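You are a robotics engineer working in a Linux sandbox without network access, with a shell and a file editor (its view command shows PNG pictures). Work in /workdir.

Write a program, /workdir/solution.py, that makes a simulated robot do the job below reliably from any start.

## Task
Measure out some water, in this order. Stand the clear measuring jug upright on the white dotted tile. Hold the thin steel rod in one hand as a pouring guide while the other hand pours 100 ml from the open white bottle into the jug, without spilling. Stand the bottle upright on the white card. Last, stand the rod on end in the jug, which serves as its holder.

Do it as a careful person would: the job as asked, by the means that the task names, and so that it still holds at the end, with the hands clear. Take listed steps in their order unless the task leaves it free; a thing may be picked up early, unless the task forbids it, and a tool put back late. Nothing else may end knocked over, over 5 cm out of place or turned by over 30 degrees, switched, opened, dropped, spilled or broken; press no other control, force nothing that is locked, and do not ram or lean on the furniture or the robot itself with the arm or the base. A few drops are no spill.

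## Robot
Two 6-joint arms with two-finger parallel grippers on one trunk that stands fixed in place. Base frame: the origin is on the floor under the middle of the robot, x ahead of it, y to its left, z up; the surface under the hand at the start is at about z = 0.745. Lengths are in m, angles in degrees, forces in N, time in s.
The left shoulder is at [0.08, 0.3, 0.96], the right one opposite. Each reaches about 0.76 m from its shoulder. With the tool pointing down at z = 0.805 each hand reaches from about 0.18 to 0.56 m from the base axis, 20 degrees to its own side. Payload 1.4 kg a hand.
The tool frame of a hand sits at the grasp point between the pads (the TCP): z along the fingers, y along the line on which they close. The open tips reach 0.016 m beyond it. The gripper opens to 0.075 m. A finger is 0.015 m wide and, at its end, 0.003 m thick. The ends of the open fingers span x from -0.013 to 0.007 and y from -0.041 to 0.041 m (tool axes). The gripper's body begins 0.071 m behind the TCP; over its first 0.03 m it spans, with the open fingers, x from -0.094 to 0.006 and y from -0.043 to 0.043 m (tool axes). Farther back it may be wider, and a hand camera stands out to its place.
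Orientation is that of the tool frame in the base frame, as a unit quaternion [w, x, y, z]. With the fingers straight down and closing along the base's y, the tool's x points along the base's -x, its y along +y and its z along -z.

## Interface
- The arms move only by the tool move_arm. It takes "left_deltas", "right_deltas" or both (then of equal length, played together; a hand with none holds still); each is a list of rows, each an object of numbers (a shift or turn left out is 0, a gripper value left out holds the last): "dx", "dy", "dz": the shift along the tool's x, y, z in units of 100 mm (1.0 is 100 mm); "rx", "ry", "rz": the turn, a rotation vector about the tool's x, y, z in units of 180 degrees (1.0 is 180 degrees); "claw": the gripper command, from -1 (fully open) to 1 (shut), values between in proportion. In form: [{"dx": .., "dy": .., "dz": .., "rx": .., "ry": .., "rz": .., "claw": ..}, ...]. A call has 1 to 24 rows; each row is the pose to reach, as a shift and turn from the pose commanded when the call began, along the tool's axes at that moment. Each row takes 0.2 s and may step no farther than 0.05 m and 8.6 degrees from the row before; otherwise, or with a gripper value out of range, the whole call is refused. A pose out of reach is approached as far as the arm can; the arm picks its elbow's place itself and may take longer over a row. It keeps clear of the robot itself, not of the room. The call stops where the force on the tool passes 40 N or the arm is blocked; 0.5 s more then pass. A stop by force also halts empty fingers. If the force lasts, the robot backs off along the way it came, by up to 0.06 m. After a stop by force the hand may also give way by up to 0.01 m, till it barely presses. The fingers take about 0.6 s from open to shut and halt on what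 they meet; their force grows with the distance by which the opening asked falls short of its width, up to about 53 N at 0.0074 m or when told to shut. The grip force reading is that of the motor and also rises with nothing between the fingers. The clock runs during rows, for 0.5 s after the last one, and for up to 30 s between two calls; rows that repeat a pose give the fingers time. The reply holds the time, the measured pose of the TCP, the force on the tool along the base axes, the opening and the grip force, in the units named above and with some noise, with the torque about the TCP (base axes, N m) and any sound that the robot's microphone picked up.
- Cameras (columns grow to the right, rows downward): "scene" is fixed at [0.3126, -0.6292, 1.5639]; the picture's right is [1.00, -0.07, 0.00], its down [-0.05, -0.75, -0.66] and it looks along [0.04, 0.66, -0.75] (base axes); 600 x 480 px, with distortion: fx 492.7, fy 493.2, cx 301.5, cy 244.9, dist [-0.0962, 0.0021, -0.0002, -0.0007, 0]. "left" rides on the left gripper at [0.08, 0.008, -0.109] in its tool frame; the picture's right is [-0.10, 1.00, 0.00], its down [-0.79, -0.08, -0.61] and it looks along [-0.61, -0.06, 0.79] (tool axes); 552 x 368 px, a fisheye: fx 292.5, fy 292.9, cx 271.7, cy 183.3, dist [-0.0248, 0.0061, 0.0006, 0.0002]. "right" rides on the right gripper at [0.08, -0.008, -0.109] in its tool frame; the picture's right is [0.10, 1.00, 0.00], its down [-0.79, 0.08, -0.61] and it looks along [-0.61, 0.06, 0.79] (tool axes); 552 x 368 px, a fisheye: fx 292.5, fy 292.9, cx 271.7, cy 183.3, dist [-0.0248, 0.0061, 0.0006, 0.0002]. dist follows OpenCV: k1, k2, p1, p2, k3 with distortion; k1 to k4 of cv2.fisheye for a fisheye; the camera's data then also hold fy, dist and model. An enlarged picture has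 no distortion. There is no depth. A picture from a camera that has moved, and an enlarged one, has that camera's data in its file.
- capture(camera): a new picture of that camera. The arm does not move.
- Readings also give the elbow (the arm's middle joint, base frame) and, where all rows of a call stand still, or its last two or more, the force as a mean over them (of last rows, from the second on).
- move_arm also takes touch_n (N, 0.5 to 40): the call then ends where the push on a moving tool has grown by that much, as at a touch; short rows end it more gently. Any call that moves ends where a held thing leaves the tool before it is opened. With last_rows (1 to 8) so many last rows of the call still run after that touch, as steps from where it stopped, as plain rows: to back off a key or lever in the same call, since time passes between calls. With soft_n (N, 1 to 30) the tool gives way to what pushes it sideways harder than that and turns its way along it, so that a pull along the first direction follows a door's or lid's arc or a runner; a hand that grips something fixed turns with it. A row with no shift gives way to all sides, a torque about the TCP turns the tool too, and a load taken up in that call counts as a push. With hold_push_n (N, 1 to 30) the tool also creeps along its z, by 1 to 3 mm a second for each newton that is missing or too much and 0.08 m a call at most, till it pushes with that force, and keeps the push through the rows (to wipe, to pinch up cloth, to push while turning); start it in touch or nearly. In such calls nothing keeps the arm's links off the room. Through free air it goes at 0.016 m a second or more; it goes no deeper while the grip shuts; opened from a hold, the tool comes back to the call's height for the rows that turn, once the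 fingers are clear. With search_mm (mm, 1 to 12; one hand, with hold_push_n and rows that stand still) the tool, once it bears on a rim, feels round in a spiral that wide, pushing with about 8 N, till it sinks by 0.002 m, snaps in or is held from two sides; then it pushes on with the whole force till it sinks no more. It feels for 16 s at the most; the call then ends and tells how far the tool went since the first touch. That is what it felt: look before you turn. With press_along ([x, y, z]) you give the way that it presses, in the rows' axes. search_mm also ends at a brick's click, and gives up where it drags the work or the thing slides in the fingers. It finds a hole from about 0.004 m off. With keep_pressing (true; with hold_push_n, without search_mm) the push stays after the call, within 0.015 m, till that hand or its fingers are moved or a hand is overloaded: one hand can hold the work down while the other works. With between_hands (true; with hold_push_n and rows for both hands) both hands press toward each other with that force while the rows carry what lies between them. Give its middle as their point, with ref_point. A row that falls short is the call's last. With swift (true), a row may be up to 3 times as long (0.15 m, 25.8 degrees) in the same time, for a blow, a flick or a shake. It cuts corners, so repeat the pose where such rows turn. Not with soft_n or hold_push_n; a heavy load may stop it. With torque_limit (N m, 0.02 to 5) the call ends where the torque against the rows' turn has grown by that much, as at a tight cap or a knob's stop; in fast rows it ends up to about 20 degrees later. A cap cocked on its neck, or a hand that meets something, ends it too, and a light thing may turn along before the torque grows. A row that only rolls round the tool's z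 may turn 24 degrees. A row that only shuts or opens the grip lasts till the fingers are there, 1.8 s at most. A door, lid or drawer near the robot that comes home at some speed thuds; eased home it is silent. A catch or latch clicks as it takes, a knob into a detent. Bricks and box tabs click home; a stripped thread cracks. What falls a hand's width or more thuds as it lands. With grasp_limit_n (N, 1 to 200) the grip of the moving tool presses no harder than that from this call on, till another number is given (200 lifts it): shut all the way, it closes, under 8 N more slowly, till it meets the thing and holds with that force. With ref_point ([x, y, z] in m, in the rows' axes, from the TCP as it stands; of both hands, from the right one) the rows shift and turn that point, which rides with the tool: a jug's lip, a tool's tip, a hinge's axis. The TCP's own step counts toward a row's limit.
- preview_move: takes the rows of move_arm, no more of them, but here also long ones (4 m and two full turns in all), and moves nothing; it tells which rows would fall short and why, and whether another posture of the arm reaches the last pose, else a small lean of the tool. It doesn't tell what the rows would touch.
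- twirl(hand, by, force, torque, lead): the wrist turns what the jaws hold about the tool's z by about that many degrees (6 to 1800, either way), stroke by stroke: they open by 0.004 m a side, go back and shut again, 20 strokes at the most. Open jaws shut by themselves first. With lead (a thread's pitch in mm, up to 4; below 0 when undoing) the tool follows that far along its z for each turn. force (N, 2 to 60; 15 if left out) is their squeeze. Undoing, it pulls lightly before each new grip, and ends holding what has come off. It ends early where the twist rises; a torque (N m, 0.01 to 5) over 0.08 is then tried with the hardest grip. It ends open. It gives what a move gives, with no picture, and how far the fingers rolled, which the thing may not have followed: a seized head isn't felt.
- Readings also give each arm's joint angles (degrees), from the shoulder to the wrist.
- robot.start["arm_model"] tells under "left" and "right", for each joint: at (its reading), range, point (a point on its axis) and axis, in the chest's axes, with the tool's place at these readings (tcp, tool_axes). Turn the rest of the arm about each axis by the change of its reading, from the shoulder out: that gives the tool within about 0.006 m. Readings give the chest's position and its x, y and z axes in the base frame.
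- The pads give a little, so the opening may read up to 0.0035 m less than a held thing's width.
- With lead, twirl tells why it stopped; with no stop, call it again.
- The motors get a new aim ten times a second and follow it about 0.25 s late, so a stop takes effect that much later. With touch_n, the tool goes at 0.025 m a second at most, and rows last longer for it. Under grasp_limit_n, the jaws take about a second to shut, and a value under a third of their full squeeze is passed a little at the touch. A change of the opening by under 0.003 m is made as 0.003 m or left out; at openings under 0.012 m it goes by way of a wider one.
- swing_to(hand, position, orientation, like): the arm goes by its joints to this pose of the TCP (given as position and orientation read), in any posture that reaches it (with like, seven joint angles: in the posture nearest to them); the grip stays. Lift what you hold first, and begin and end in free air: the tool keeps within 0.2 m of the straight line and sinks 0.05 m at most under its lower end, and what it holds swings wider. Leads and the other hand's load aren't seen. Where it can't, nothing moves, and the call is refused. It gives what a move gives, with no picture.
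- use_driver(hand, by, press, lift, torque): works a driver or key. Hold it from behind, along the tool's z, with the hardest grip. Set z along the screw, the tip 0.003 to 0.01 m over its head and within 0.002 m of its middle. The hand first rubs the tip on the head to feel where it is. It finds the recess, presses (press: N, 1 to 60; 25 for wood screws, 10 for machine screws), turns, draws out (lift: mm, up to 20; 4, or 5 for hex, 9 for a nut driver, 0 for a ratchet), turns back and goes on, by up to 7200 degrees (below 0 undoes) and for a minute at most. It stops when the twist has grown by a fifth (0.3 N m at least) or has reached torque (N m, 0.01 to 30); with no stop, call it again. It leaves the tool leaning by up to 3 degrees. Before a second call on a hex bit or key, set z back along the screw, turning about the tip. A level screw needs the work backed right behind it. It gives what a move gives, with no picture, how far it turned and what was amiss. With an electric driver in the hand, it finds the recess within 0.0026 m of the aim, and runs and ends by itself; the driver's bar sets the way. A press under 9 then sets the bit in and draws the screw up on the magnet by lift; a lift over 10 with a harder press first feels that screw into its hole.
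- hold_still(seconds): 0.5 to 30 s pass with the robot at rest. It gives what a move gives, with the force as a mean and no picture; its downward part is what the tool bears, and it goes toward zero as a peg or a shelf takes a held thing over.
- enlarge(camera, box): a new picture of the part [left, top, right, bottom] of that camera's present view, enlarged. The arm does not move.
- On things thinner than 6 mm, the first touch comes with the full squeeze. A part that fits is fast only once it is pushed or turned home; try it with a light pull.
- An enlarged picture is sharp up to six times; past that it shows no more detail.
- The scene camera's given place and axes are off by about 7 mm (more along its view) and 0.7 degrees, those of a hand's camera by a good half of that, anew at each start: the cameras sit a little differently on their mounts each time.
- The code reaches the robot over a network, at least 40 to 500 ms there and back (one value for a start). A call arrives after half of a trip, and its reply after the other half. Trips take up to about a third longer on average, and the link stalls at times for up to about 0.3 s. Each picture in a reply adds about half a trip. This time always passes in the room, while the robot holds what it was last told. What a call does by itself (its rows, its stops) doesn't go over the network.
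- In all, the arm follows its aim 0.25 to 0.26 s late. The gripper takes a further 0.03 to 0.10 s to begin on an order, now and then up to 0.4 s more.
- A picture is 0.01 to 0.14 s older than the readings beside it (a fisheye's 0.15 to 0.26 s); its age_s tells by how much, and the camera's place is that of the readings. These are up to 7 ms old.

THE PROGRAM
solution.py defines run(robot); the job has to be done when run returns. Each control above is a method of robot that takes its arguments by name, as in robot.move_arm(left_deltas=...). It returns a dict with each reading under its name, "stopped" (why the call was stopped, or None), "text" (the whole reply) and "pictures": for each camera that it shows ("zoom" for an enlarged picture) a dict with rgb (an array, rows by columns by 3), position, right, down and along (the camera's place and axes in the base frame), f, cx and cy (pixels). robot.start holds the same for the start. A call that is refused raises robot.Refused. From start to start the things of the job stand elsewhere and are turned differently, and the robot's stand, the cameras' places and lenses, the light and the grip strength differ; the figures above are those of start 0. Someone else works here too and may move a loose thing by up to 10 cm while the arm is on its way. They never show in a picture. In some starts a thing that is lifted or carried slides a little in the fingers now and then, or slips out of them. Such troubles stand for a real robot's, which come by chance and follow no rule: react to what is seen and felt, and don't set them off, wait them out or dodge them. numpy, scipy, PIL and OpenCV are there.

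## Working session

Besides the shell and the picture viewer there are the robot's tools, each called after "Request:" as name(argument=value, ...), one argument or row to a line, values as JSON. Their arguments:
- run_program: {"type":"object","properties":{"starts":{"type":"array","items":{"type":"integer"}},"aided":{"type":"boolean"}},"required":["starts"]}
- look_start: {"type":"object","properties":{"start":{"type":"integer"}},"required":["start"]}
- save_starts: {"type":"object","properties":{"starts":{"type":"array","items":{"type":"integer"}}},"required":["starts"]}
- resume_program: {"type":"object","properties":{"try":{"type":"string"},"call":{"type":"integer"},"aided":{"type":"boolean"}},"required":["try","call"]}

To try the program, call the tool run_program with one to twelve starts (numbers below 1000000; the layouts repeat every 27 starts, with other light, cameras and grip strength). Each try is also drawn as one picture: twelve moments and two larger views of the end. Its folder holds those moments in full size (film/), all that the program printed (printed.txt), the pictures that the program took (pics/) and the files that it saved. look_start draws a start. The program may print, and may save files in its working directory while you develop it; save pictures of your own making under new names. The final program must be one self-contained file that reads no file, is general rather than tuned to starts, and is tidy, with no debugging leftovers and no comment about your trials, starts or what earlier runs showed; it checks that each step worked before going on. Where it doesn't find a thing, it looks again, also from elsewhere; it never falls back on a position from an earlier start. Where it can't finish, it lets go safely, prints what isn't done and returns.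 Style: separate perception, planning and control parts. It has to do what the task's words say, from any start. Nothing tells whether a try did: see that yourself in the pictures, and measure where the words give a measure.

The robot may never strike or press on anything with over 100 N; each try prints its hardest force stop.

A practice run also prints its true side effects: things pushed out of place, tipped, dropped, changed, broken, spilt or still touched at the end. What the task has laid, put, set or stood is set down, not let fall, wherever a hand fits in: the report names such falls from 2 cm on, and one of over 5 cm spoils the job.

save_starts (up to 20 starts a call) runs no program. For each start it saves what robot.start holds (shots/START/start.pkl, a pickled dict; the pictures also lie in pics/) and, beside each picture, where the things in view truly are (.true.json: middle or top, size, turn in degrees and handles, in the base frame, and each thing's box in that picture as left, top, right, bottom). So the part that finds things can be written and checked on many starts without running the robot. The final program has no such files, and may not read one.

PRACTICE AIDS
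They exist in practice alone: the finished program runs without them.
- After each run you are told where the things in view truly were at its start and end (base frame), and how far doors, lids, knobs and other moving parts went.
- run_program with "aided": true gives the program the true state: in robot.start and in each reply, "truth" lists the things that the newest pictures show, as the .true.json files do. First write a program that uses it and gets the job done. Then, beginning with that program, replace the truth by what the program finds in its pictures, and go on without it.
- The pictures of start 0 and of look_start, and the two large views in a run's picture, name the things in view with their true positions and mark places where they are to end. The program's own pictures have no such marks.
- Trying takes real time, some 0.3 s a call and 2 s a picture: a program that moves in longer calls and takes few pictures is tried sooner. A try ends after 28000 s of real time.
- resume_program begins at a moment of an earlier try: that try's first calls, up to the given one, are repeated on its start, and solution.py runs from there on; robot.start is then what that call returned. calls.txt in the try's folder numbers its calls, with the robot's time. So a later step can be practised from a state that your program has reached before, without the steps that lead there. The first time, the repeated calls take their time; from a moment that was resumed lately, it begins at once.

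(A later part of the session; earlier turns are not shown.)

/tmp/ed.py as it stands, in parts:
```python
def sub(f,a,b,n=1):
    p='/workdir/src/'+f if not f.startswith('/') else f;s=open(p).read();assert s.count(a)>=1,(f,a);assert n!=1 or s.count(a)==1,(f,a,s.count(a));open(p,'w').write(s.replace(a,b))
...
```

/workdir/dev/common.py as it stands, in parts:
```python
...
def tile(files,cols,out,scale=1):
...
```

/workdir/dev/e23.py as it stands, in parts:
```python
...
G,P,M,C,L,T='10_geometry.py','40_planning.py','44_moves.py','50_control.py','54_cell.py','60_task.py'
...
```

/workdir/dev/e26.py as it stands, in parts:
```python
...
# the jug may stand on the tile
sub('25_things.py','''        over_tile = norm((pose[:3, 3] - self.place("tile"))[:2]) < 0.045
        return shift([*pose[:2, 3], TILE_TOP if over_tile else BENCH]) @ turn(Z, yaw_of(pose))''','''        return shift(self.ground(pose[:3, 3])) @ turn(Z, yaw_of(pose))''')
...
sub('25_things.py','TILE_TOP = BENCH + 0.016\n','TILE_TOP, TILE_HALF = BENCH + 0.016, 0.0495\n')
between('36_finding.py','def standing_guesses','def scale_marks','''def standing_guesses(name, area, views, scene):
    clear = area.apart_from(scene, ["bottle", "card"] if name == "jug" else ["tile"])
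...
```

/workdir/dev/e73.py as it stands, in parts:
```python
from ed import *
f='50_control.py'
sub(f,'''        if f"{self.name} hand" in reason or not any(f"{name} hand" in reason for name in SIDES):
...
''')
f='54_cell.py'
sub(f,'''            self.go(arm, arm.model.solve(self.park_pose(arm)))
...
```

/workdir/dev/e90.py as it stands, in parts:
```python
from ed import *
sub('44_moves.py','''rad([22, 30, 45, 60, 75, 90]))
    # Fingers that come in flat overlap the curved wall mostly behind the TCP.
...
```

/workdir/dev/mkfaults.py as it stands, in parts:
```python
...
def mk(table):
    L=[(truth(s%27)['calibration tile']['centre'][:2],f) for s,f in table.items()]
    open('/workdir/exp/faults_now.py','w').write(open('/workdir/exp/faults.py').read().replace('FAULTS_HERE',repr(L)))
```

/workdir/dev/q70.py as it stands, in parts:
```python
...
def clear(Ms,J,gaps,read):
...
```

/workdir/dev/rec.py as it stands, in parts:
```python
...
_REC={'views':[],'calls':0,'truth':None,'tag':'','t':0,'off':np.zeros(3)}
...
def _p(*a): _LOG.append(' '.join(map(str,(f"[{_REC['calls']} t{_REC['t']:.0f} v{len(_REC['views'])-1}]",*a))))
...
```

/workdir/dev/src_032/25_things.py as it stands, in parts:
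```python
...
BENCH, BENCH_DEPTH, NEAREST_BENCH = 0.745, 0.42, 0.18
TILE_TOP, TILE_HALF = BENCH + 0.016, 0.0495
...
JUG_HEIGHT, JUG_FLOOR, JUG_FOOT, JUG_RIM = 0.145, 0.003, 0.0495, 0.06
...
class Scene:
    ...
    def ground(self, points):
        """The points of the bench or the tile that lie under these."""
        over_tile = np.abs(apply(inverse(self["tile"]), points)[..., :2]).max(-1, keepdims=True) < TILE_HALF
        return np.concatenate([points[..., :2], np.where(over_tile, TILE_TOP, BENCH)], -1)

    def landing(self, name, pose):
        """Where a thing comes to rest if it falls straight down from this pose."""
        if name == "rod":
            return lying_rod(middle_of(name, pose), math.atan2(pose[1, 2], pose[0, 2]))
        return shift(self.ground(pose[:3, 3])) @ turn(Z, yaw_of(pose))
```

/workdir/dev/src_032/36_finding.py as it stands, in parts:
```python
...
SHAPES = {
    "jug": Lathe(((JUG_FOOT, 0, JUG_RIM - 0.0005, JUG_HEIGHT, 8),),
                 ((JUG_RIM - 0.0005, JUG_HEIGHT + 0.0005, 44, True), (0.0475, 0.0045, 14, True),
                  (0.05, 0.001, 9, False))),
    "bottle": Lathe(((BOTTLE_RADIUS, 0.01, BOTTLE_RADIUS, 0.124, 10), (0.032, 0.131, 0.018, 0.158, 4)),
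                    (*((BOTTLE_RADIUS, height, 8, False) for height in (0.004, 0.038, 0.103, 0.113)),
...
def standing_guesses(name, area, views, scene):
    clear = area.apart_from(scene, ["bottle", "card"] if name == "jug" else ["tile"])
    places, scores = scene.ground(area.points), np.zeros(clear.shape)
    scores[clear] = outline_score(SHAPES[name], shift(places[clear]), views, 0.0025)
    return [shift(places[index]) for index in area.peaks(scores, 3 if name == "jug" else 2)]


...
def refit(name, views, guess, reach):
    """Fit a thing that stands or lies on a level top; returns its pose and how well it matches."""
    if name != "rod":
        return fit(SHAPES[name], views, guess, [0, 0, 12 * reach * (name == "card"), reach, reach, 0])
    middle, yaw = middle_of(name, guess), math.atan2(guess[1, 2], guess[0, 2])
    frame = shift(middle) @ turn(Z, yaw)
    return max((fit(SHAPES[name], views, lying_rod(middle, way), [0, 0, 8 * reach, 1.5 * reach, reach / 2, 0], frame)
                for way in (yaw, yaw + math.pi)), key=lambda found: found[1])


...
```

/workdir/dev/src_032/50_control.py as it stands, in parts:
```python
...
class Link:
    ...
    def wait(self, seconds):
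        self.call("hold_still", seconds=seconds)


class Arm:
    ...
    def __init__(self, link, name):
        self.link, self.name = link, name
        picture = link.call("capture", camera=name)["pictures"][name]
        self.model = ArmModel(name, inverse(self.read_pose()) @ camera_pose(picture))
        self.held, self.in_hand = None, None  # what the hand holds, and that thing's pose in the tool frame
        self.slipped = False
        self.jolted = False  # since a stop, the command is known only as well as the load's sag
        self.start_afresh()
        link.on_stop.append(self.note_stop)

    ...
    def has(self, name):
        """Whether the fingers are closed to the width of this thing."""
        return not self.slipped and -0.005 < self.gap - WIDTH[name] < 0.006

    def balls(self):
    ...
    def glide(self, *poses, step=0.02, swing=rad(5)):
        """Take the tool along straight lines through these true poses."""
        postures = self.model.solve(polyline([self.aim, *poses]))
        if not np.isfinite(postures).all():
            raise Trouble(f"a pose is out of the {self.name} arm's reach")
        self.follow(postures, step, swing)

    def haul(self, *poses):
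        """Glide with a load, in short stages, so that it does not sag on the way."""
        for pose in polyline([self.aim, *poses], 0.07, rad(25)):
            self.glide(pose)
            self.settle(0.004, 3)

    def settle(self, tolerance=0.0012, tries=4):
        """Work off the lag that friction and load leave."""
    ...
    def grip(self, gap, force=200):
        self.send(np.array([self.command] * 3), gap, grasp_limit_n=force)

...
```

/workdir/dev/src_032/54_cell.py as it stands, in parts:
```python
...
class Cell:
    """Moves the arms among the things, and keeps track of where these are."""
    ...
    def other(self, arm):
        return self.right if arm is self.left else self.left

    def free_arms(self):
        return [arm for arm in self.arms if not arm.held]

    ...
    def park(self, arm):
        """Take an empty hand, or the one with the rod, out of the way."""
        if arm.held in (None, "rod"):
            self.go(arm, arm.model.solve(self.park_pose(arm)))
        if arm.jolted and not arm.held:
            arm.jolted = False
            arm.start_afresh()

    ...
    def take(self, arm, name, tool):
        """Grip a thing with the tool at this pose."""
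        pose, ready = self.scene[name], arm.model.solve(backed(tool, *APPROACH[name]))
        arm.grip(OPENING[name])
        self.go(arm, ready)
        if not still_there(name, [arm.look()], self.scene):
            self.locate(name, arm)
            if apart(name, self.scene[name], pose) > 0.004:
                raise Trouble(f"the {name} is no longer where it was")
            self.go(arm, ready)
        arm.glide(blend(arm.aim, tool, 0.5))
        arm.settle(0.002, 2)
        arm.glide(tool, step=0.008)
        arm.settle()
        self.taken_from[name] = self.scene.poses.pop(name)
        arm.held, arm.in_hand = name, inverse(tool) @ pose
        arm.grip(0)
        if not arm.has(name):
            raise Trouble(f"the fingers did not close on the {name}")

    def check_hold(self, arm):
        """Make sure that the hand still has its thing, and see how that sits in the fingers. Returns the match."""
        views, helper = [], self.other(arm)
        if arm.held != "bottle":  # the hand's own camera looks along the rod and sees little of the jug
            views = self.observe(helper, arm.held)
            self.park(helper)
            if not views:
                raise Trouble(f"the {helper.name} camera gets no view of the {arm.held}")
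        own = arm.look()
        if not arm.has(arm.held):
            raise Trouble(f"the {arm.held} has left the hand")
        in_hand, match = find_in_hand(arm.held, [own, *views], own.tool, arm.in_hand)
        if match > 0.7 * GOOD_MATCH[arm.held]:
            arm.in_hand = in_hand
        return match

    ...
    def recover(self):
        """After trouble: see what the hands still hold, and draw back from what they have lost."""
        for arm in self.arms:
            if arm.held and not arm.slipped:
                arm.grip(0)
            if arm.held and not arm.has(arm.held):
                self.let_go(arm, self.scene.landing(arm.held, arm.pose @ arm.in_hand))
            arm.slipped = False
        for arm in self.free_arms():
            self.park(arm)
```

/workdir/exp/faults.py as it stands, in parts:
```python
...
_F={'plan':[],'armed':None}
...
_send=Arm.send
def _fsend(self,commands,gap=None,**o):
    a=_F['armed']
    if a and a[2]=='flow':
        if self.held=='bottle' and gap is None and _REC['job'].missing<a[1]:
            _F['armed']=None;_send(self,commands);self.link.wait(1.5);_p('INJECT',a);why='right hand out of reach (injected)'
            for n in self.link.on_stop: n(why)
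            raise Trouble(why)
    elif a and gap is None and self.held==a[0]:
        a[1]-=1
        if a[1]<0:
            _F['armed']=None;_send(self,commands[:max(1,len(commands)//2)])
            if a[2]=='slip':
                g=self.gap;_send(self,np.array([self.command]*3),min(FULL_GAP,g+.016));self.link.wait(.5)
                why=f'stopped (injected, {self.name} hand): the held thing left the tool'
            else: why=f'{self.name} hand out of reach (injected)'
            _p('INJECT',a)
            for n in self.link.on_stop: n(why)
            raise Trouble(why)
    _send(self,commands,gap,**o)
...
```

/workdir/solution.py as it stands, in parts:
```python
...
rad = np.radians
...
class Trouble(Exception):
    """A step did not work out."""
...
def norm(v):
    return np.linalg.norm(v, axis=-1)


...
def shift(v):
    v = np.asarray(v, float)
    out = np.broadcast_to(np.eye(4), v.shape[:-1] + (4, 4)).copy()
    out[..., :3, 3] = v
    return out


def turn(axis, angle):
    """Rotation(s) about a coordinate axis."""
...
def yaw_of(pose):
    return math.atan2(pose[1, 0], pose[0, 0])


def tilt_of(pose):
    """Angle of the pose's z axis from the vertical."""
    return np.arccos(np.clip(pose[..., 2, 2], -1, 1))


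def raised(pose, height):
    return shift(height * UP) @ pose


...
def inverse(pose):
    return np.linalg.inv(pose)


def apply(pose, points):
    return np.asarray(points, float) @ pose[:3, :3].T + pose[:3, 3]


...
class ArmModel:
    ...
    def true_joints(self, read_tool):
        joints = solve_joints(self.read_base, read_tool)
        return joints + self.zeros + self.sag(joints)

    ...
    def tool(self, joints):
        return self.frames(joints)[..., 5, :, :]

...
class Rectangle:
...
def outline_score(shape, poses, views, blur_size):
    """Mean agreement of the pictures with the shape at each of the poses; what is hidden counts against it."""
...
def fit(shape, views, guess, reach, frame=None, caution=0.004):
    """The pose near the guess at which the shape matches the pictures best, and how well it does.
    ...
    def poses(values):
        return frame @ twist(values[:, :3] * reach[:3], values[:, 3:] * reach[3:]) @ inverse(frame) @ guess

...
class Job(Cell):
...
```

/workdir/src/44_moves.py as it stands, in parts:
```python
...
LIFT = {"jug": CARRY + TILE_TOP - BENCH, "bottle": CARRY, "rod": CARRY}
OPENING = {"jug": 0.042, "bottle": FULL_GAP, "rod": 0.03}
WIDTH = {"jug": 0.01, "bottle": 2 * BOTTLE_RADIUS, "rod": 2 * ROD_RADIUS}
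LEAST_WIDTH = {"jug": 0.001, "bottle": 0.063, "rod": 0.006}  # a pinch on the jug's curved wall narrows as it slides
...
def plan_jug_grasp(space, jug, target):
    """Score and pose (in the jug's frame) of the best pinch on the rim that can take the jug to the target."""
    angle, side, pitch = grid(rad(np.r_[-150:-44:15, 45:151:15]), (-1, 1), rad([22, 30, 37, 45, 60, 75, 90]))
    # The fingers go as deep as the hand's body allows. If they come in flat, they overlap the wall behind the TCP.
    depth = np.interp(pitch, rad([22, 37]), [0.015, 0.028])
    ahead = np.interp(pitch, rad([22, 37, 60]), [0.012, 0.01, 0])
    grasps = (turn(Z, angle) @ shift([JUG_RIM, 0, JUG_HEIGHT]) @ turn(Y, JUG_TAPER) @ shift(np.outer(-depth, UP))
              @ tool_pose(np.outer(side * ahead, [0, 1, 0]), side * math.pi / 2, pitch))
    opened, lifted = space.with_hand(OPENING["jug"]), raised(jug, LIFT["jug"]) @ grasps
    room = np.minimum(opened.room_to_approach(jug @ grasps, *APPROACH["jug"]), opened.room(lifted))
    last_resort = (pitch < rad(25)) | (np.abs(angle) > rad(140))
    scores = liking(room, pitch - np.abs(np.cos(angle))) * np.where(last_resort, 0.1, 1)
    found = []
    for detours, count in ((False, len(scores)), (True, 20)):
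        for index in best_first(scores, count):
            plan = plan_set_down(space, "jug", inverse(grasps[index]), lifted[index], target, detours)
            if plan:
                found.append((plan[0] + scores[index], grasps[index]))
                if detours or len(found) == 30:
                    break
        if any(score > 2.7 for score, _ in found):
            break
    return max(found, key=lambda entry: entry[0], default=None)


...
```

```bash
cd /workdir/dev; export OMP_NUM_THREADS=1 OPENBLAS_NUM_THREADS=1; cat > e91.py <<'E'
from ed import *
sub('44_moves.py','''    depth = np.interp(pitch, rad([22, 37]), [0.015, 0.028])
    ahead = np.interp(pitch, rad([22, 37, 60]), [0.012, 0.01, 0])
''','''    depth = np.interp(pitch, rad([22, 37, 45, 75]), [0.015, 0.028, 0.028, 0.02])
    ahead = np.interp(pitch, rad([37, 60]), [0.016, 0])
''')
sub('50_control.py','''        return not self.slipped and -0.005 < self.gap - WIDTH[name] < 0.006
''','''        return not self.slipped and LEAST_WIDTH[name] < self.gap < WIDTH[name] + 0.006

    @property
    def loosened(self):
        """Whether the opening tells that the held thing has slid since it was last seen."""
        return bool(self.held) and abs(self.gap - self.hold_gap) > 0.003
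''')
sub('50_control.py','''        self.slipped = False
        self.jolted''','''        self.hold_gap = None  # the opening at which that pose was taken
        self.slipped = False
        self.jolted''')
sub('50_control.py','''0.07, rad(25)):
            self.glide(pose)
''','''0.07, rad(25)):
            if self.loosened:
                raise Trouble(f"the {self.held} has slid in the fingers")
            self.glide(pose)
''')
sub('54_cell.py','''        arm.grip(0)
        if not arm.has(name):
''','''        arm.grip(0)
        arm.hold_gap = arm.gap
        if not arm.has(name):
''')
sub('54_cell.py','''        views, helper = [], self.other(arm)
        if arm.held''','''        views, helper, arm.hold_gap = [], self.other(arm), arm.gap
        if arm.held''')
sub('54_cell.py','''        for arm in self.free_arms():
            self.park(arm)

''','''        for arm in self.free_arms():
            self.park(arm)
        for arm in self.arms:
            if arm.loosened:
                self.check_hold(arm)

''')
sub('44_moves.py','WIDTH = {"jug": 0.01,','WIDTH = {"jug": 0.011,')
sub('25_things.py','''    def landing(self''','''    def standing(self, name, points):
        """Poses of a thing that stands over these points. The jug leans if only the edge of its foot is on the tile."""
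        local = apply(inverse(self["tile"]), points)[..., :2]
        off = local - np.clip(local, -TILE_HALF, TILE_HALF)
        leans = (name == "jug") & (0 < norm(off)) & (norm(off) < JUG_FOOT - 0.004)
        lean = leans * np.arcsin((TILE_TOP - BENCH) / (norm(off) + JUG_FOOT))
        heel = turn(Z, yaw_of(self["tile"]) + np.arctan2(off[..., 1], off[..., 0])) @ shift([JUG_FOOT, 0, 0])
        return shift(self.ground(points)) @ heel @ turn(Y, lean) @ inverse(heel)

    def landing(self''')
sub('36_finding.py','''    places, scores = scene.ground(area.points), np.zeros(clear.shape)
    scores[clear] = outline_score(SHAPES[name], shift(places[clear]), views, 0.0025)
    return [shift(places[index]) for''','''    poses, scores = scene.standing(name, area.points), np.zeros(clear.shape)
    scores[clear] = outline_score(SHAPES[name], poses[clear], views, 0.0025)
    return [poses[index] for''')
sub('36_finding.py','''    """Fit a thing that stands or lies on a level top; returns its pose and how well it matches."""
    if name != "rod":
''','''    """Fit a thing that rests on the bench or the tile; returns its pose and how well it matches."""
    if name == "jug" and tilt_of(guess) > rad(0.1):
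        return fit(SHAPES[name], views, guess, np.array([7, 7, 0, 1, 1, 0.2]) * reach)
    if name != "rod":
''')
E
python e91.py; cd ..; grep -n "bool(\|LEAST" src/*.py; python - <<'E'
import re
s=open('/workdir/exp/faults.py').read()
s=s.replace("""    elif a and gap is None and self.held==a[0]:
""","""    elif a and a[2]=='shallow': pass
    elif a and a[2]=='edge':
        if self.held=='jug' and gap is None:
            sc=_REC['job'].scene;P=np.array([self.model.tool(self.model.true_joints(c)-self.trim)@self.in_hand for c in commands])
            L=apply(inverse(sc['tile']),P[:,:3,3])[:,:2];d=norm(L-np.clip(L,-TILE_HALF,TILE_HALF))
            if (d<a[1]).any():
                _F['armed']=None;_send(self,commands[:np.argmax(d<a[1])+1])
                _send(self,np.array([self.command]*3),self.gap+.016);self.link.wait(.5);_p('INJECT',a,d.round(3))
                why=f'stopped (injected, {self.name} hand): the held thing left the tool'
                for n in self.link.on_stop: n(why)
                raise Trouble(why)
    elif a and gap is None and self.held==a[0]:
""")
s+='''_take=Cell.take
def _ftake(self,arm,name,tool):
    a=_F['armed']
    if not (a and a[2]=='shallow' and name==a[0]): return _take(self,arm,name,tool)
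    _F['armed']=None;pose=self.scene[name];_take(self,arm,name,raised(tool,a[1]));_p('INJECT',a,arm.gap)
    arm.in_hand=inverse(tool)@pose;arm.hold_gap=.011
    _lift=Cell.lift
    def once(s,arm): Cell.lift=_lift;arm.glide(raised(arm.aim,LIFT['jug']-a[1]),step=.01);arm.settle(.003)
    Cell.lift=once
Cell.take=_ftake
'''
open('/workdir/exp/faults.py','w').write(s)
E
cat > exp/jugonly.py <<'E'
# ---- dev: stop after the jug
_oinit=Job.__init__
def _only(self,robot):
    _oinit(self,robot);self.steps=dict(list(self.steps.items())[:2])
Job.__init__=_only
E
cd dev; python - <<'E'
from mkfaults import mk
mk({8:[('stand_jug','jug',.022,'shallow')],9:[('stand_jug','jug',.015,'shallow')],1:[('stand_jug','jug',.03,'edge')],2:[('stand_jug','jug',.015,'edge')],3:[],17:[],4:[],26:[('stand_jug','jug',.04,'edge')]})
E
cd ..; ./mk.sh exp/faults_now.py exp/jugonly.py; python -c "import ast;ast.parse(open('solution.py').read())"
```

```text
src/44_moves.py:9:LEAST_WIDTH = {"jug": 0.001, "bottle": 0.063, "rod": 0.006}  # a pinch on the jug's curved wall narrows as it slides
src/50_control.py:93:        return not self.slipped and LEAST_WIDTH[name] < self.gap < WIDTH[name] + 0.006
src/50_control.py:98:        return bool(self.held) and abs(self.gap - self.hold_gap) > 0.003
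src/60_task.py:146:        return bool(self.left.held)
```

Request:
run_program(
  starts=[116,171,109,164,111,179,112,134],
  aided=true,
)

```text
start 116: the program ran to its end; ended at 279 s after 172 calls; force stops 0; side effects: none; picture: runs/036_start116/film.png
truly, at the start (base frame, m): measuring jug middle [0.68, 0.06, 0.817], turned 169.0 degrees; calibration tile middle [0.472, -0.094, 0.753], turned -154.0 degrees; extension bar middle [0.469, 0.243, 0.754], turned 145.0 degrees; water bottle middle [0.511, -0.276, 0.839], turned -1.0 degrees; index card middle [0.755, -0.203, 0.746], turned 10.0 degrees; bottle cap middle [0.73, 0.27, 0.753], turned 0.0 degrees
truly, at the end (base frame, m): measuring jug middle [0.465, -0.089, 0.833], turned 177.0 degrees; calibration tile middle [0.472, -0.094, 0.753], turned -154.0 degrees; extension bar middle [0.469, 0.243, 0.754], turned 145.0 degrees; water bottle middle [0.511, -0.276, 0.839], turned -1.0 degrees; index card middle [0.755, -0.203, 0.746], turned 10.0 degrees
truly, parts that move: right wall cupboard door turns from 0 (shut) to 108 (open) degrees: 0 at the start, 0 to 0 on the way, 0 at the end
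faults [['stand_jug', 'jug', 0.022, 'shallow']]
Trouble in standing the jug on the tile: the jug has slid in the fingers.
The jug holds about 0 ml.
real time 401 cpu 46 calls 172 pictures 77 MB 513

start 171: the program ran to its end; ended at 307 s after 185 calls; force stops 0; side effects: none; picture: runs/036_start171/film.png
truly, at the start (base frame, m): measuring jug middle [0.648, -0.09, 0.817], turned -78.0 degrees; calibration tile middle [0.36, -0.026, 0.753], turned 110.0 degrees; extension bar middle [0.478, 0.246, 0.754], turned -95.0 degrees; water bottle middle [0.362, -0.214, 0.839], turned 63.0 degrees; index card middle [0.514, -0.217, 0.746], turned 96.0 degrees; bottle cap middle [0.63, 0.27, 0.753], turned 0.0 degrees
truly, at the end (base frame, m): measuring jug middle [0.345, -0.019, 0.833], turned 178.0 degrees; calibration tile middle [0.36, -0.026, 0.753], turned 110.0 degrees; extension bar middle [0.478, 0.246, 0.754], turned -95.0 degrees; water bottle middle [0.362, -0.214, 0.839], turned 63.0 degrees; index card middle [0.514, -0.217, 0.746], turned 96.0 degrees; bottle cap middle [0.63, 0.27, 0.753], turned 0.0 degrees
truly, parts that move: right wall cupboard door turns from 0 (shut) to 108 (open) degrees: 0 at the start, 0 to 0 on the way, 0 at the end; left wall cupboard door turns from 0 (shut) to 108 (open) degrees: 0 at the start, 0 to 0 on the way, 0 at the end
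faults [['stand_jug', 'jug', 0.015, 'shallow']]
Trouble in standing the jug on the tile: the jug has slid in the fingers.
The jug holds about 0 ml.
real time 439 cpu 53 calls 185 pictures 75 MB 513

start 109: the program ran to its end; ended at 326 s after 196 calls; force stops 0; side effects: none; picture: runs/036_start109/film.png
truly, at the start (base frame, m): measuring jug middle [0.572, 0.129, 0.817], turned 175.0 degrees; calibration tile middle [0.337, -0.001, 0.753], turned -1.0 degrees; extension bar middle [0.362, 0.138, 0.754], turned -64.0 degrees; water bottle middle [0.406, -0.137, 0.839], turned 104.0 degrees; index card middle [0.587, -0.107, 0.746], turned -23.0 degrees; bottle cap middle [0.63, 0.32, 0.753], turned 0.0 degrees
truly, at the end (base frame, m): measuring jug middle [0.324, 0.004, 0.833], turned 135.0 degrees; calibration tile middle [0.337, -0.001, 0.753], turned -1.0 degrees; extension bar middle [0.362, 0.138, 0.754], turned -64.0 degrees; water bottle middle [0.406, -0.137, 0.839], turned 104.0 degrees; index card middle [0.587, -0.107, 0.746], turned -23.0 degrees; bottle cap middle [0.63, 0.32, 0.753], turned 0.0 degrees
faults [['stand_jug', 'jug', 0.03, 'edge']]
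Trouble in standing the jug on the tile: stopped (injected, left hand): the held thing left the tool.
The jug holds about 0 ml.
real time 478 cpu 54 calls 196 pictures 80 MB 515

start 164: the program ran to its end; ended at 356 s after 195 calls; force stops 0; side effects: none; picture: runs/036_start164/film.png
truly, at the start (base frame, m): measuring jug middle [0.693, 0.128, 0.817], turned -102.0 degrees; calibration tile middle [0.419, -0.056, 0.753], turned -33.0 degrees; extension bar middle [0.493, 0.323, 0.754], turned 129.0 degrees; water bottle middle [0.37, -0.209, 0.839], turned -85.0 degrees; index card middle [0.63, -0.234, 0.746], turned 92.0 degrees; bottle cap middle [0.68, 0.32, 0.753], turned 0.0 degrees
truly, at the end (base frame, m): measuring jug middle [0.404, -0.051, 0.833], turned 162.0 degrees; calibration tile middle [0.419, -0.056, 0.753], turned -33.0 degrees; extension bar middle [0.493, 0.323, 0.754], turned 129.0 degrees; water bottle middle [0.37, -0.209, 0.839], turned -85.0 degrees; index card middle [0.63, -0.234, 0.746], turned 92.0 degrees
faults [['stand_jug', 'jug', 0.015, 'edge']]
Trouble in standing the jug on the tile: stopped (injected, left hand): the held thing left the tool.
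The jug holds about 0 ml.
real time 501 cpu 51 calls 195 pictures 81 MB 510

start 111: the program ran to its end; ended at 257 s after 159 calls; force stops 0; side effects: none; picture: runs/036_start111/film.png
truly, at the start (base frame, m): measuring jug middle [0.463, 0.044, 0.817], turned 127.0 degrees; calibration tile middle [0.258, -0.081, 0.753], turned 99.0 degrees; extension bar middle [0.26, 0.28, 0.754], turned 164.0 degrees; water bottle middle [0.389, -0.218, 0.839], turned 91.0 degrees; index card middle [0.533, -0.201, 0.746], turned -76.0 degrees; bottle cap middle [0.53, 0.32, 0.753], turned 0.0 degrees
truly, at the end (base frame, m): measuring jug middle [0.268, -0.071, 0.833], turned 46.0 degrees; calibration tile middle [0.258, -0.081, 0.753], turned 99.0 degrees; extension bar middle [0.26, 0.28, 0.754], turned 164.0 degrees; water bottle middle [0.389, -0.218, 0.839], turned 91.0 degrees; index card middle [0.533, -0.201, 0.746], turned -76.0 degrees; bottle cap middle [0.53, 0.32, 0.753], turned 0.0 degrees
faults []
The jug holds about 0 ml.
real time 388 cpu 43 calls 159 pictures 71 MB 516

start 179: the program ran to its end; ended at 369 s after 172 calls; force stops 0; side effects: none; picture: runs/036_start179/film.png
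truly, at the start (base frame, m): measuring jug middle [0.631, 0.007, 0.817], turned 166.0 degrees; calibration tile middle [0.418, -0.125, 0.753], turned -36.0 degrees; extension bar middle [0.422, 0.126, 0.754], turned 87.0 degrees; water bottle middle [0.381, -0.28, 0.84], turned -42.0 degrees; index card middle [0.555, -0.164, 0.746], turned 112.0 degrees; bottle cap middle [0.63, 0.27, 0.753], turned 0.0 degrees
truly, at the end (base frame, m): measuring jug middle [0.406, -0.124, 0.833], turned 163.0 degrees; calibration tile middle [0.418, -0.125, 0.753], turned -36.0 degrees; extension bar middle [0.422, 0.126, 0.754], turned 87.0 degrees; water bottle middle [0.379, -0.281, 0.839], turned -42.0 degrees; index card middle [0.555, -0.164, 0.746], turned 112.0 degrees; bottle cap middle [0.63, 0.27, 0.753], turned 0.0 degrees
truly, parts that move: right wall cupboard door turns from 0 (shut) to 108 (open) degrees: 0 at the start, 0 to 0 on the way, 0 at the end
faults []
The jug holds about 0 ml.
real time 477 cpu 47 calls 172 pictures 74 MB 514

start 112: the program ran to its end; ended at 261 s after 155 calls; force stops 0; side effects: none; picture: runs/036_start112/film.png
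truly, at the start (base frame, m): measuring jug middle [0.48, -0.065, 0.817], turned -108.0 degrees; calibration tile middle [0.293, -0.015, 0.753], turned 148.0 degrees; extension bar middle [0.386, 0.193, 0.754], turned -70.0 degrees; water bottle middle [0.278, -0.231, 0.839], turned -140.0 degrees; index card middle [0.573, -0.24, 0.746], turned -7.0 degrees; bottle cap middle [0.58, 0.27, 0.753], turned 0.0 degrees
truly, at the end (base frame, m): measuring jug middle [0.284, -0.011, 0.833], turned 155.0 degrees; calibration tile middle [0.293, -0.015, 0.753], turned 148.0 degrees; extension bar middle [0.386, 0.193, 0.754], turned -70.0 degrees; water bottle middle [0.278, -0.231, 0.839], turned -140.0 degrees; index card middle [0.573, -0.24, 0.746], turned -7.0 degrees; bottle cap middle [0.58, 0.27, 0.753], turned 0.0 degrees
truly, parts that move: right wall cupboard door turns from 0 (shut) to 108 (open) degrees: 0 at the start, 0 to 0 on the way, 0 at the end
faults []
The jug holds about 0 ml.
real time 400 cpu 45 calls 155 pictures 68 MB 524

start 134: the program ran to its end; ended at 326 s after 194 calls; force stops 0; side effects: none; picture: runs/036_start134/film.png
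truly, at the start (base frame, m): measuring jug middle [0.611, 0.078, 0.817], turned -175.0 degrees; calibration tile middle [0.393, -0.113, 0.753], turned -154.0 degrees; extension bar middle [0.422, 0.032, 0.754], turned -179.0 degrees; water bottle middle [0.397, -0.243, 0.839], turned 30.0 degrees; index card middle [0.601, -0.214, 0.746], turned -97.0 degrees; bottle cap middle [0.63, 0.27, 0.753], turned 0.0 degrees
truly, at the end (base frame, m): measuring jug middle [0.38, -0.117, 0.833], turned 180.0 degrees; calibration tile middle [0.393, -0.113, 0.753], turned -154.0 degrees; extension bar middle [0.422, 0.032, 0.754], turned -179.0 degrees; water bottle middle [0.397, -0.243, 0.839], turned 30.0 degrees; index card middle [0.601, -0.214, 0.746], turned -97.0 degrees; bottle cap middle [0.63, 0.27, 0.753], turned 0.0 degrees
truly, parts that move: right wall cupboard door turns from 0 (shut) to 108 (open) degrees: 0 at the start, 0 to 0 on the way, 0 at the end
faults [['stand_jug', 'jug', 0.04, 'edge']]
Trouble in standing the jug on the tile: stopped (injected, left hand): the held thing left the tool.
The jug holds about 0 ml.
real time 468 cpu 50 calls 194 pictures 75 MB 511
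```

```bash
cd /workdir; for d in runs/036_*; do echo "== $d"; awk '/done get_bearings/{f=1;next} f' $d/log.txt | grep -v "  turn" | cut -c1-170; done
```

```text
== runs/036_start109
[103 t155 v56] find jug 6 0.28 err [2. 1. 1.] yaw 174/175 tilt 0.0/0
[105 t160 v56] grip left (0.042,) 0.042 0.1 [4.0, -2.2, 0.7]
[105 t160 v56]   no route left 33 12 0.035 [0.045 0.017]
[108 t171 v57] find jug 1 0.15 err [32.  0.  1.] yaw 0/175 tilt 0.0/0
[108 t171 v57] still there jug True
[112 t178 v57] grip left (0,) 0.0111 57.8 [0.0, 0.1, 3.4]
[115 t182 v57]   settle left jug [-7, 3, -18] [-1, 0, -2]
[120 t189 v57] INJECT ['jug', 0.03, 'edge'] [0.063 0.042 0.021 0.01  0.01 ]
[120 t189 v57] Trouble in standing the jug on the tile: stopped (injected, left hand): the held thing left the tool.
[121 t190 v57] grip left (0.042,) 0.0417 0.1 [1.6, -1.4, -2.0]
[134 t213 v63] find jug 6 0.30 err [27. -8. -5.] yaw -0/145 tilt 10.5/11
[136 t218 v63] grip left (0.042,) 0.0417 0.1 [-1.2, 0.4, -2.2]
[139 t228 v64] find jug 1 0.19 err [27. -9. -8.] yaw -0/145 tilt 12.6/11
[139 t228 v64] still there jug True
[144 t236 v64] grip left (0,) 0.0078 57.8 [-0.4, -0.2, 1.8]
[147 t241 v64]   settle left jug [-5, 4, -15] [-1, 0, -1]
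[152 t247 v66] tile [-0.0017  0.0006  0.    ] err [-1.  1.  8.] yaw -1/-1 tilt 0.0/0
[155 t250 v68]   no route right 33 10 0.035 [0.052 0.039]
[160 t266 v70]   no route right 33 10 0.035 [0.037 0.054]
[163 t278 v71] in hand jug 0.24 change [3.  4.  4.2] [-0.4  0.4  2.6] err [ 2.  4. -6.] yaw 133/133 tilt 1.8/2
[167 t287 v71] grip left (0.042,) 0.0414 0.1 [-0.8, 0.8, 0.5]
[182 t303 v79] find jug 6 0.33 err [2. 2. 1.] yaw 135/135 tilt 0.0/0
[184 t312 v79] == done stand_jug
[196 t326 v79] The jug holds about 0 ml.
== runs/036_start111
[99 t157 v54] find jug 6 0.40 err [ 22. -12.   1.] yaw 0/127 tilt 0.0/0
[101 t162 v54] grip left (0.042,) 0.042 0.1 [0.4, -2.1, -0.8]
[104 t169 v55] find jug 1 0.21 err [0. 2. 1.] yaw 128/127 tilt 0.0/0
[104 t169 v55] still there jug True
[109 t177 v55] grip left (0,) 0.008 59.7 [-2.8, 0.7, 2.1]
[111 t180 v55]   settle left jug [-4, 4, -15] [-1, 1, -1]
[118 t192 v57] tile [-0.01    0.0006  0.    ] err [-1.  0.  8.] yaw 99/99 tilt 0.0/0
[126 t204 v62] in hand jug 0.34 change [ 0.2 -2.4  3.2] [-1.6 -0.2  0.5] err [-3.  2. -1.] yaw 54/48 tilt 1.0/1
[130 t214 v62] grip left (0.042,) 0.042 0.1 [-0.6, -0.2, 0.9]
[145 t233 v70] find jug 6 0.44 err [  4. -11.   1.] yaw -0/46 tilt 0.0/0
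[147 t242 v70] == done stand_jug
[159 t256 v70] The jug holds about 0 ml.
== runs/036_start112
[98 t166 v53] find jug 6 0.33 err [-1.  1.  1.] yaw -106/-108 tilt 0.0/0
[100 t173 v53] grip left (0.042,) 0.042 0.0 [-0.7, -1.2, -0.2]
[102 t178 v54] find jug 1 0.35 err [18. 14.  1.] yaw 0/-108 tilt 0.0/0
[102 t178 v54] still there jug True
[109 t188 v54] grip left (0,) 0.0065 58.0 [0.7, -2.2, 0.7]
[111 t192 v54]   settle left jug [-3, 4, -8] [0, -1, 1]
[120 t207 v56] tile [-0.002   0.0021  0.    ] err [0. 0. 8.] yaw 148/148 tilt 0.0/0
[128 t217 v61] in hand jug 0.28 change [0.9 1.3 1.6] [ 0.5  0.4 -0.4] err [ 0.  2. -2.] yaw 150/155 tilt 0.1/1
[132 t228 v61] grip left (0.042,) 0.0424 0.0 [1.2, 0.2, 0.7]
[142 t241 v67] find jug 6 0.40 err [1. 0. 1.] yaw 150/155 tilt 0.0/0
[143 t247 v67] == done stand_jug
[155 t261 v67] The jug holds about 0 ml.
== runs/036_start116
[106 t165 v57] find jug 6 0.39 err [ 3. -1.  1.] yaw 168/169 tilt 0.0/0
[108 t170 v57] grip left (0.042,) 0.042 0.0 [-0.3, 1.3, 1.8]
[111 t177 v58] find jug 1 0.35 err [32. -4.  1.] yaw 0/169 tilt 0.0/0
[111 t177 v58] still there jug True
[117 t186 v58] grip left (0,) 0.0035 52.2 [-2.9, 1.4, -0.3]
[117 t186 v58] INJECT ['jug', 0.022, 'shallow'] 0.0035
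[120 t191 v58]   settle left jug [-4, 1, -18] [0, 0, 1]
[120 t191 v58] Trouble in standing the jug on the tile: the jug has slid in the fingers.
[121 t192 v58] grip left (0,) 0.0035 53.4 [5.1, -1.1, -2.1]
[130 t206 v63] in hand jug 0.19 change [10.2  2.1 24.4] [-9.6 -1.5 -5.5] err [-3. -4.  3.] yaw 179/-171 tilt 0.7/3
[137 t221 v65] tile [-0.003  -0.0067  0.    ] err [-1.  0.  8.] yaw -154/-154 tilt 0.0/0
[145 t232 v70] in hand jug 0.31 change [ 2.9 -1.7  9. ] [-4.8  0.1 -4.5] err [-1. -1. -5.] yaw 178/-177 tilt 1.7/2
[148 t241 v70]   settle left jug [0, -2, 8] [0, 0, 1]
[149 t242 v70] grip left (0.042,) 0.0423 0.2 [-2.0, 2.5, 0.2]
[159 t258 v76] find jug 6 0.39 err [ 1. -2.  1.] yaw 172/177 tilt 0.0/0
[160 t264 v76] == done stand_jug
[172 t279 v76] The jug holds about 0 ml.
== runs/036_start134
[98 t159 v53] find jug 6 0.33 err [3. 1. 1.] yaw -176/-175 tilt 0.0/0
[100 t164 v53] grip left (0.042,) 0.042 0.1 [0.1, 0.4, 0.2]
[100 t164 v53]   no route left 33 12 0.035 [0.067 0.015]
[103 t172 v54] find jug 1 0.22 err [33. -1.  1.] yaw -0/-175 tilt 0.0/0
[103 t172 v54] still there jug True
[111 t184 v54] grip left (0,) 0.0128 50.1 [3.4, -0.4, 0.9]
[113 t187 v54]   settle left jug [-5, 3, -18] [-1, 1, -1]
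[119 t196 v54] INJECT ['jug', 0.04, 'edge'] [0.058 0.039 0.019 0.009 0.009]
[119 t196 v54] Trouble in standing the jug on the tile: stopped (injected, left hand): the held thing left the tool.
[120 t197 v54] grip left (0.042,) 0.0415 0.1 [0.5, -0.1, -2.1]
[132 t217 v60] find jug 6 0.34 err [27.  3. -5.] yaw -0/-169 tilt 9.2/10
[134 t226 v60] grip left (0.042,) 0.0415 0.0 [1.9, -0.3, 1.1]
[136 t231 v61] find jug 1 0.26 err [ 3.  1. -1.] yaw -171/-169 tilt 9.2/10
[136 t231 v61] still there jug True
[145 t244 v61] grip left (0,) 0.0076 50.4 [1.3, -0.4, -0.1]
[148 t248 v61]   settle left jug [-6, 4, -13] [1, -1, 2]
[153 t254 v63] tile [-0.0051  0.0035  0.    ] err [0. 1. 8.] yaw -154/-154 tilt 0.0/0
[162 t269 v68] in hand jug 0.27 change [-13.8   2.5  16.3] [-4.2 -6.4 -3.9] err [ 0. -1.  2.] yaw 179/-175 tilt 5.8/6
[165 t278 v68]   settle left jug [0, -2, 8] [0, -1, 0]
[169 t284 v68] grip left (0.042,) 0.0416 0.1 [-0.7, 0.5, 0.2]
[181 t306 v74] find jug 6 0.40 err [30. -0.  1.] yaw 0/180 tilt 0.0/0
[182 t311 v74] == done stand_jug
[194 t326 v74] The jug holds about 0 ml.
== runs/036_start164
[96 t167 v53] find jug 6 0.32 err [18. 15.  1.] yaw -0/-102 tilt 0.0/0
[98 t172 v53] grip left (0.042,) 0.0421 0.1 [-0.2, 0.0, 1.0]
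[98 t172 v53]   no route left 33 12 0.035 [0.068 0.007]
[101 t183 v54] find jug 1 0.17 err [29. 13.  1.] yaw -0/-102 tilt 0.0/0
[101 t183 v54] still there jug True
[107 t193 v54] grip left (0,) 0.0086 59.1 [-6.2, 2.9, 0.4]
[109 t197 v54]   settle left jug [-8, 3, -26] [0, 0, -1]
[115 t207 v54] INJECT ['jug', 0.015, 'edge'] [0.053 0.038 0.023 0.009 0.002 0.002]
[115 t207 v54] Trouble in standing the jug on the tile: stopped (injected, left hand): the held thing left the tool.
[116 t208 v54] grip left (0.042,) 0.0421 0.1 [1.1, -1.0, -1.8]
[128 t230 v60] find jug 6 0.37 err [31.  3. -6.] yaw -1/-176 tilt 15.3/15
[137 t246 v66] find jug 6 0.40 err [ 2. -0. -1.] yaw -176/-176 tilt 14.7/15
[139 t256 v66] grip left (0.042,) 0.0421 0.1 [1.2, -0.1, 0.6]
[141 t259 v67] find jug 1 0.27 err [31. -2. -6.] yaw -1/-176 tilt 15.6/15
[141 t259 v67] still there jug True
[149 t272 v67] grip left (0,) 0.0082 58.2 [-0.1, -1.0, -0.2]
[152 t277 v67]   settle left jug [-6, 5, -14] [0, 0, 0]
[157 t285 v69] tile [ 0.0083 -0.0026  0.    ] err [ 1. -1.  8.] yaw -33/-33 tilt 0.0/0
[166 t301 v74] in hand jug 0.34 change [-6.5 -0.5  3.5] [-1.1 -0.7 -4. ] err [ 3. -2. -1.] yaw 169/166 tilt 1.9/2
[171 t314 v74] grip left (0.042,) 0.0417 0.1 [0.0, 0.6, -0.1]
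[182 t333 v80] find jug 6 0.33 err [30. -3.  1.] yaw -0/162 tilt 0.0/0
[183 t340 v80] == done stand_jug
[195 t356 v80] The jug holds about 0 ml.
== runs/036_start171
[101 t155 v55] find jug 6 0.35 err [-0.  1.  1.] yaw -75/-78 tilt 0.0/0
[103 t160 v55] grip right (0.042,) 0.042 0.1 [-2.9, -0.1, 1.1]
[105 t164 v56] find jug 1 0.27 err [10. 16.  1.] yaw 0/-78 tilt 0.0/0
[105 t164 v56] still there jug True
[114 t176 v56] grip right (0,) 0.0053 57.4 [1.5, 0.4, 0.0]
[114 t176 v56] INJECT ['jug', 0.015, 'shallow'] 0.0053
[118 t181 v56]   settle right jug [-4, -1, -7] [-1, 0, -1]
[118 t181 v56] Trouble in standing the jug on the tile: the jug has slid in the fingers.
[119 t182 v56] grip right (0,) 0.0051 56.8 [0.2, 0.0, -3.1]
[128 t195 v61] in hand jug 0.25 change [11.6 -3.  20.2] [-7.4 -1.1 -5.1] err [ 2. -3. -6.] yaw -68/-64 tilt 0.7/1
[134 t208 v61]   settle right jug [-1, 0, -7] [-1, 1, -1]
[138 t214 v61]   settle right jug [2, 6, 8] [0, 1, 1]
[142 t221 v63] tile [-0.005  0.     0.   ] err [0. 1. 8.] yaw 110/110 tilt 0.0/0
[145 t224 v65]   no route left 33 10 0.035 [0.038 0.045]
[145 t224 v65]   no route left 33 10 0.02 [0.038 0.045]
[150 t244 v67]   no route left 33 10 0.035 [0.044 0.034]
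[153 t256 v68] in hand jug 0.21 change [-8.3 -3.   3.8] [-4.7 -0.3 -4.1] err [ 1. -7. -1.] yaw -173/-176 tilt 0.2/0
[161 t272 v68] grip right (0.042,) 0.042 0.0 [0.4, -0.7, -0.1]
[171 t284 v74] find jug 6 0.38 err [30. -2.  1.] yaw -0/178 tilt 0.0/0
[173 t292 v74] == done stand_jug
[185 t307 v74] The jug holds about 0 ml.
== runs/036_start179
[98 t208 v53] find jug 6 0.41 err [28.  3.  1.] yaw 0/168 tilt 0.0/0
[107 t224 v59] find jug 6 0.38 err [-1.  4.  1.] yaw 166/168 tilt 0.0/0
[109 t231 v59] grip left (0.042,) 0.0422 0.0 [0.1, 0.1, 3.3]
[109 t231 v59]   no route left 33 12 0.035 [0.025 0.016]
[112 t241 v60] find jug 1 0.20 err [36.  6.  1.] yaw 0/168 tilt 0.0/0
[112 t241 v60] still there jug True
[120 t256 v60] grip left (0,) 0.0122 60.2 [2.2, -2.5, -0.3]
[122 t261 v60]   settle left jug [-4, 3, -14] [0, -1, -2]
[127 t271 v60]   settle left jug [1, 0, 6] [0, 0, 2]
[131 t278 v62] tile [0.0043 0.0029 0.    ] err [ 1. -1.  8.] yaw -36/-36 tilt 0.0/0
[139 t293 v67] in hand jug 0.33 change [-3.7  7.8  1.3] [ 2.8 -0.5  1.9] err [0. 3. 1.] yaw 154/159 tilt 0.7/1
[148 t315 v67] grip left (0.042,) 0.0414 0.1 [-1.4, 4.6, 1.1]
[159 t338 v73] find jug 6 0.35 err [26. -5.  1.] yaw -0/163 tilt 0.0/0
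[160 t348 v73] == done stand_jug
[172 t368 v73] The jug holds about 0 ml.
```

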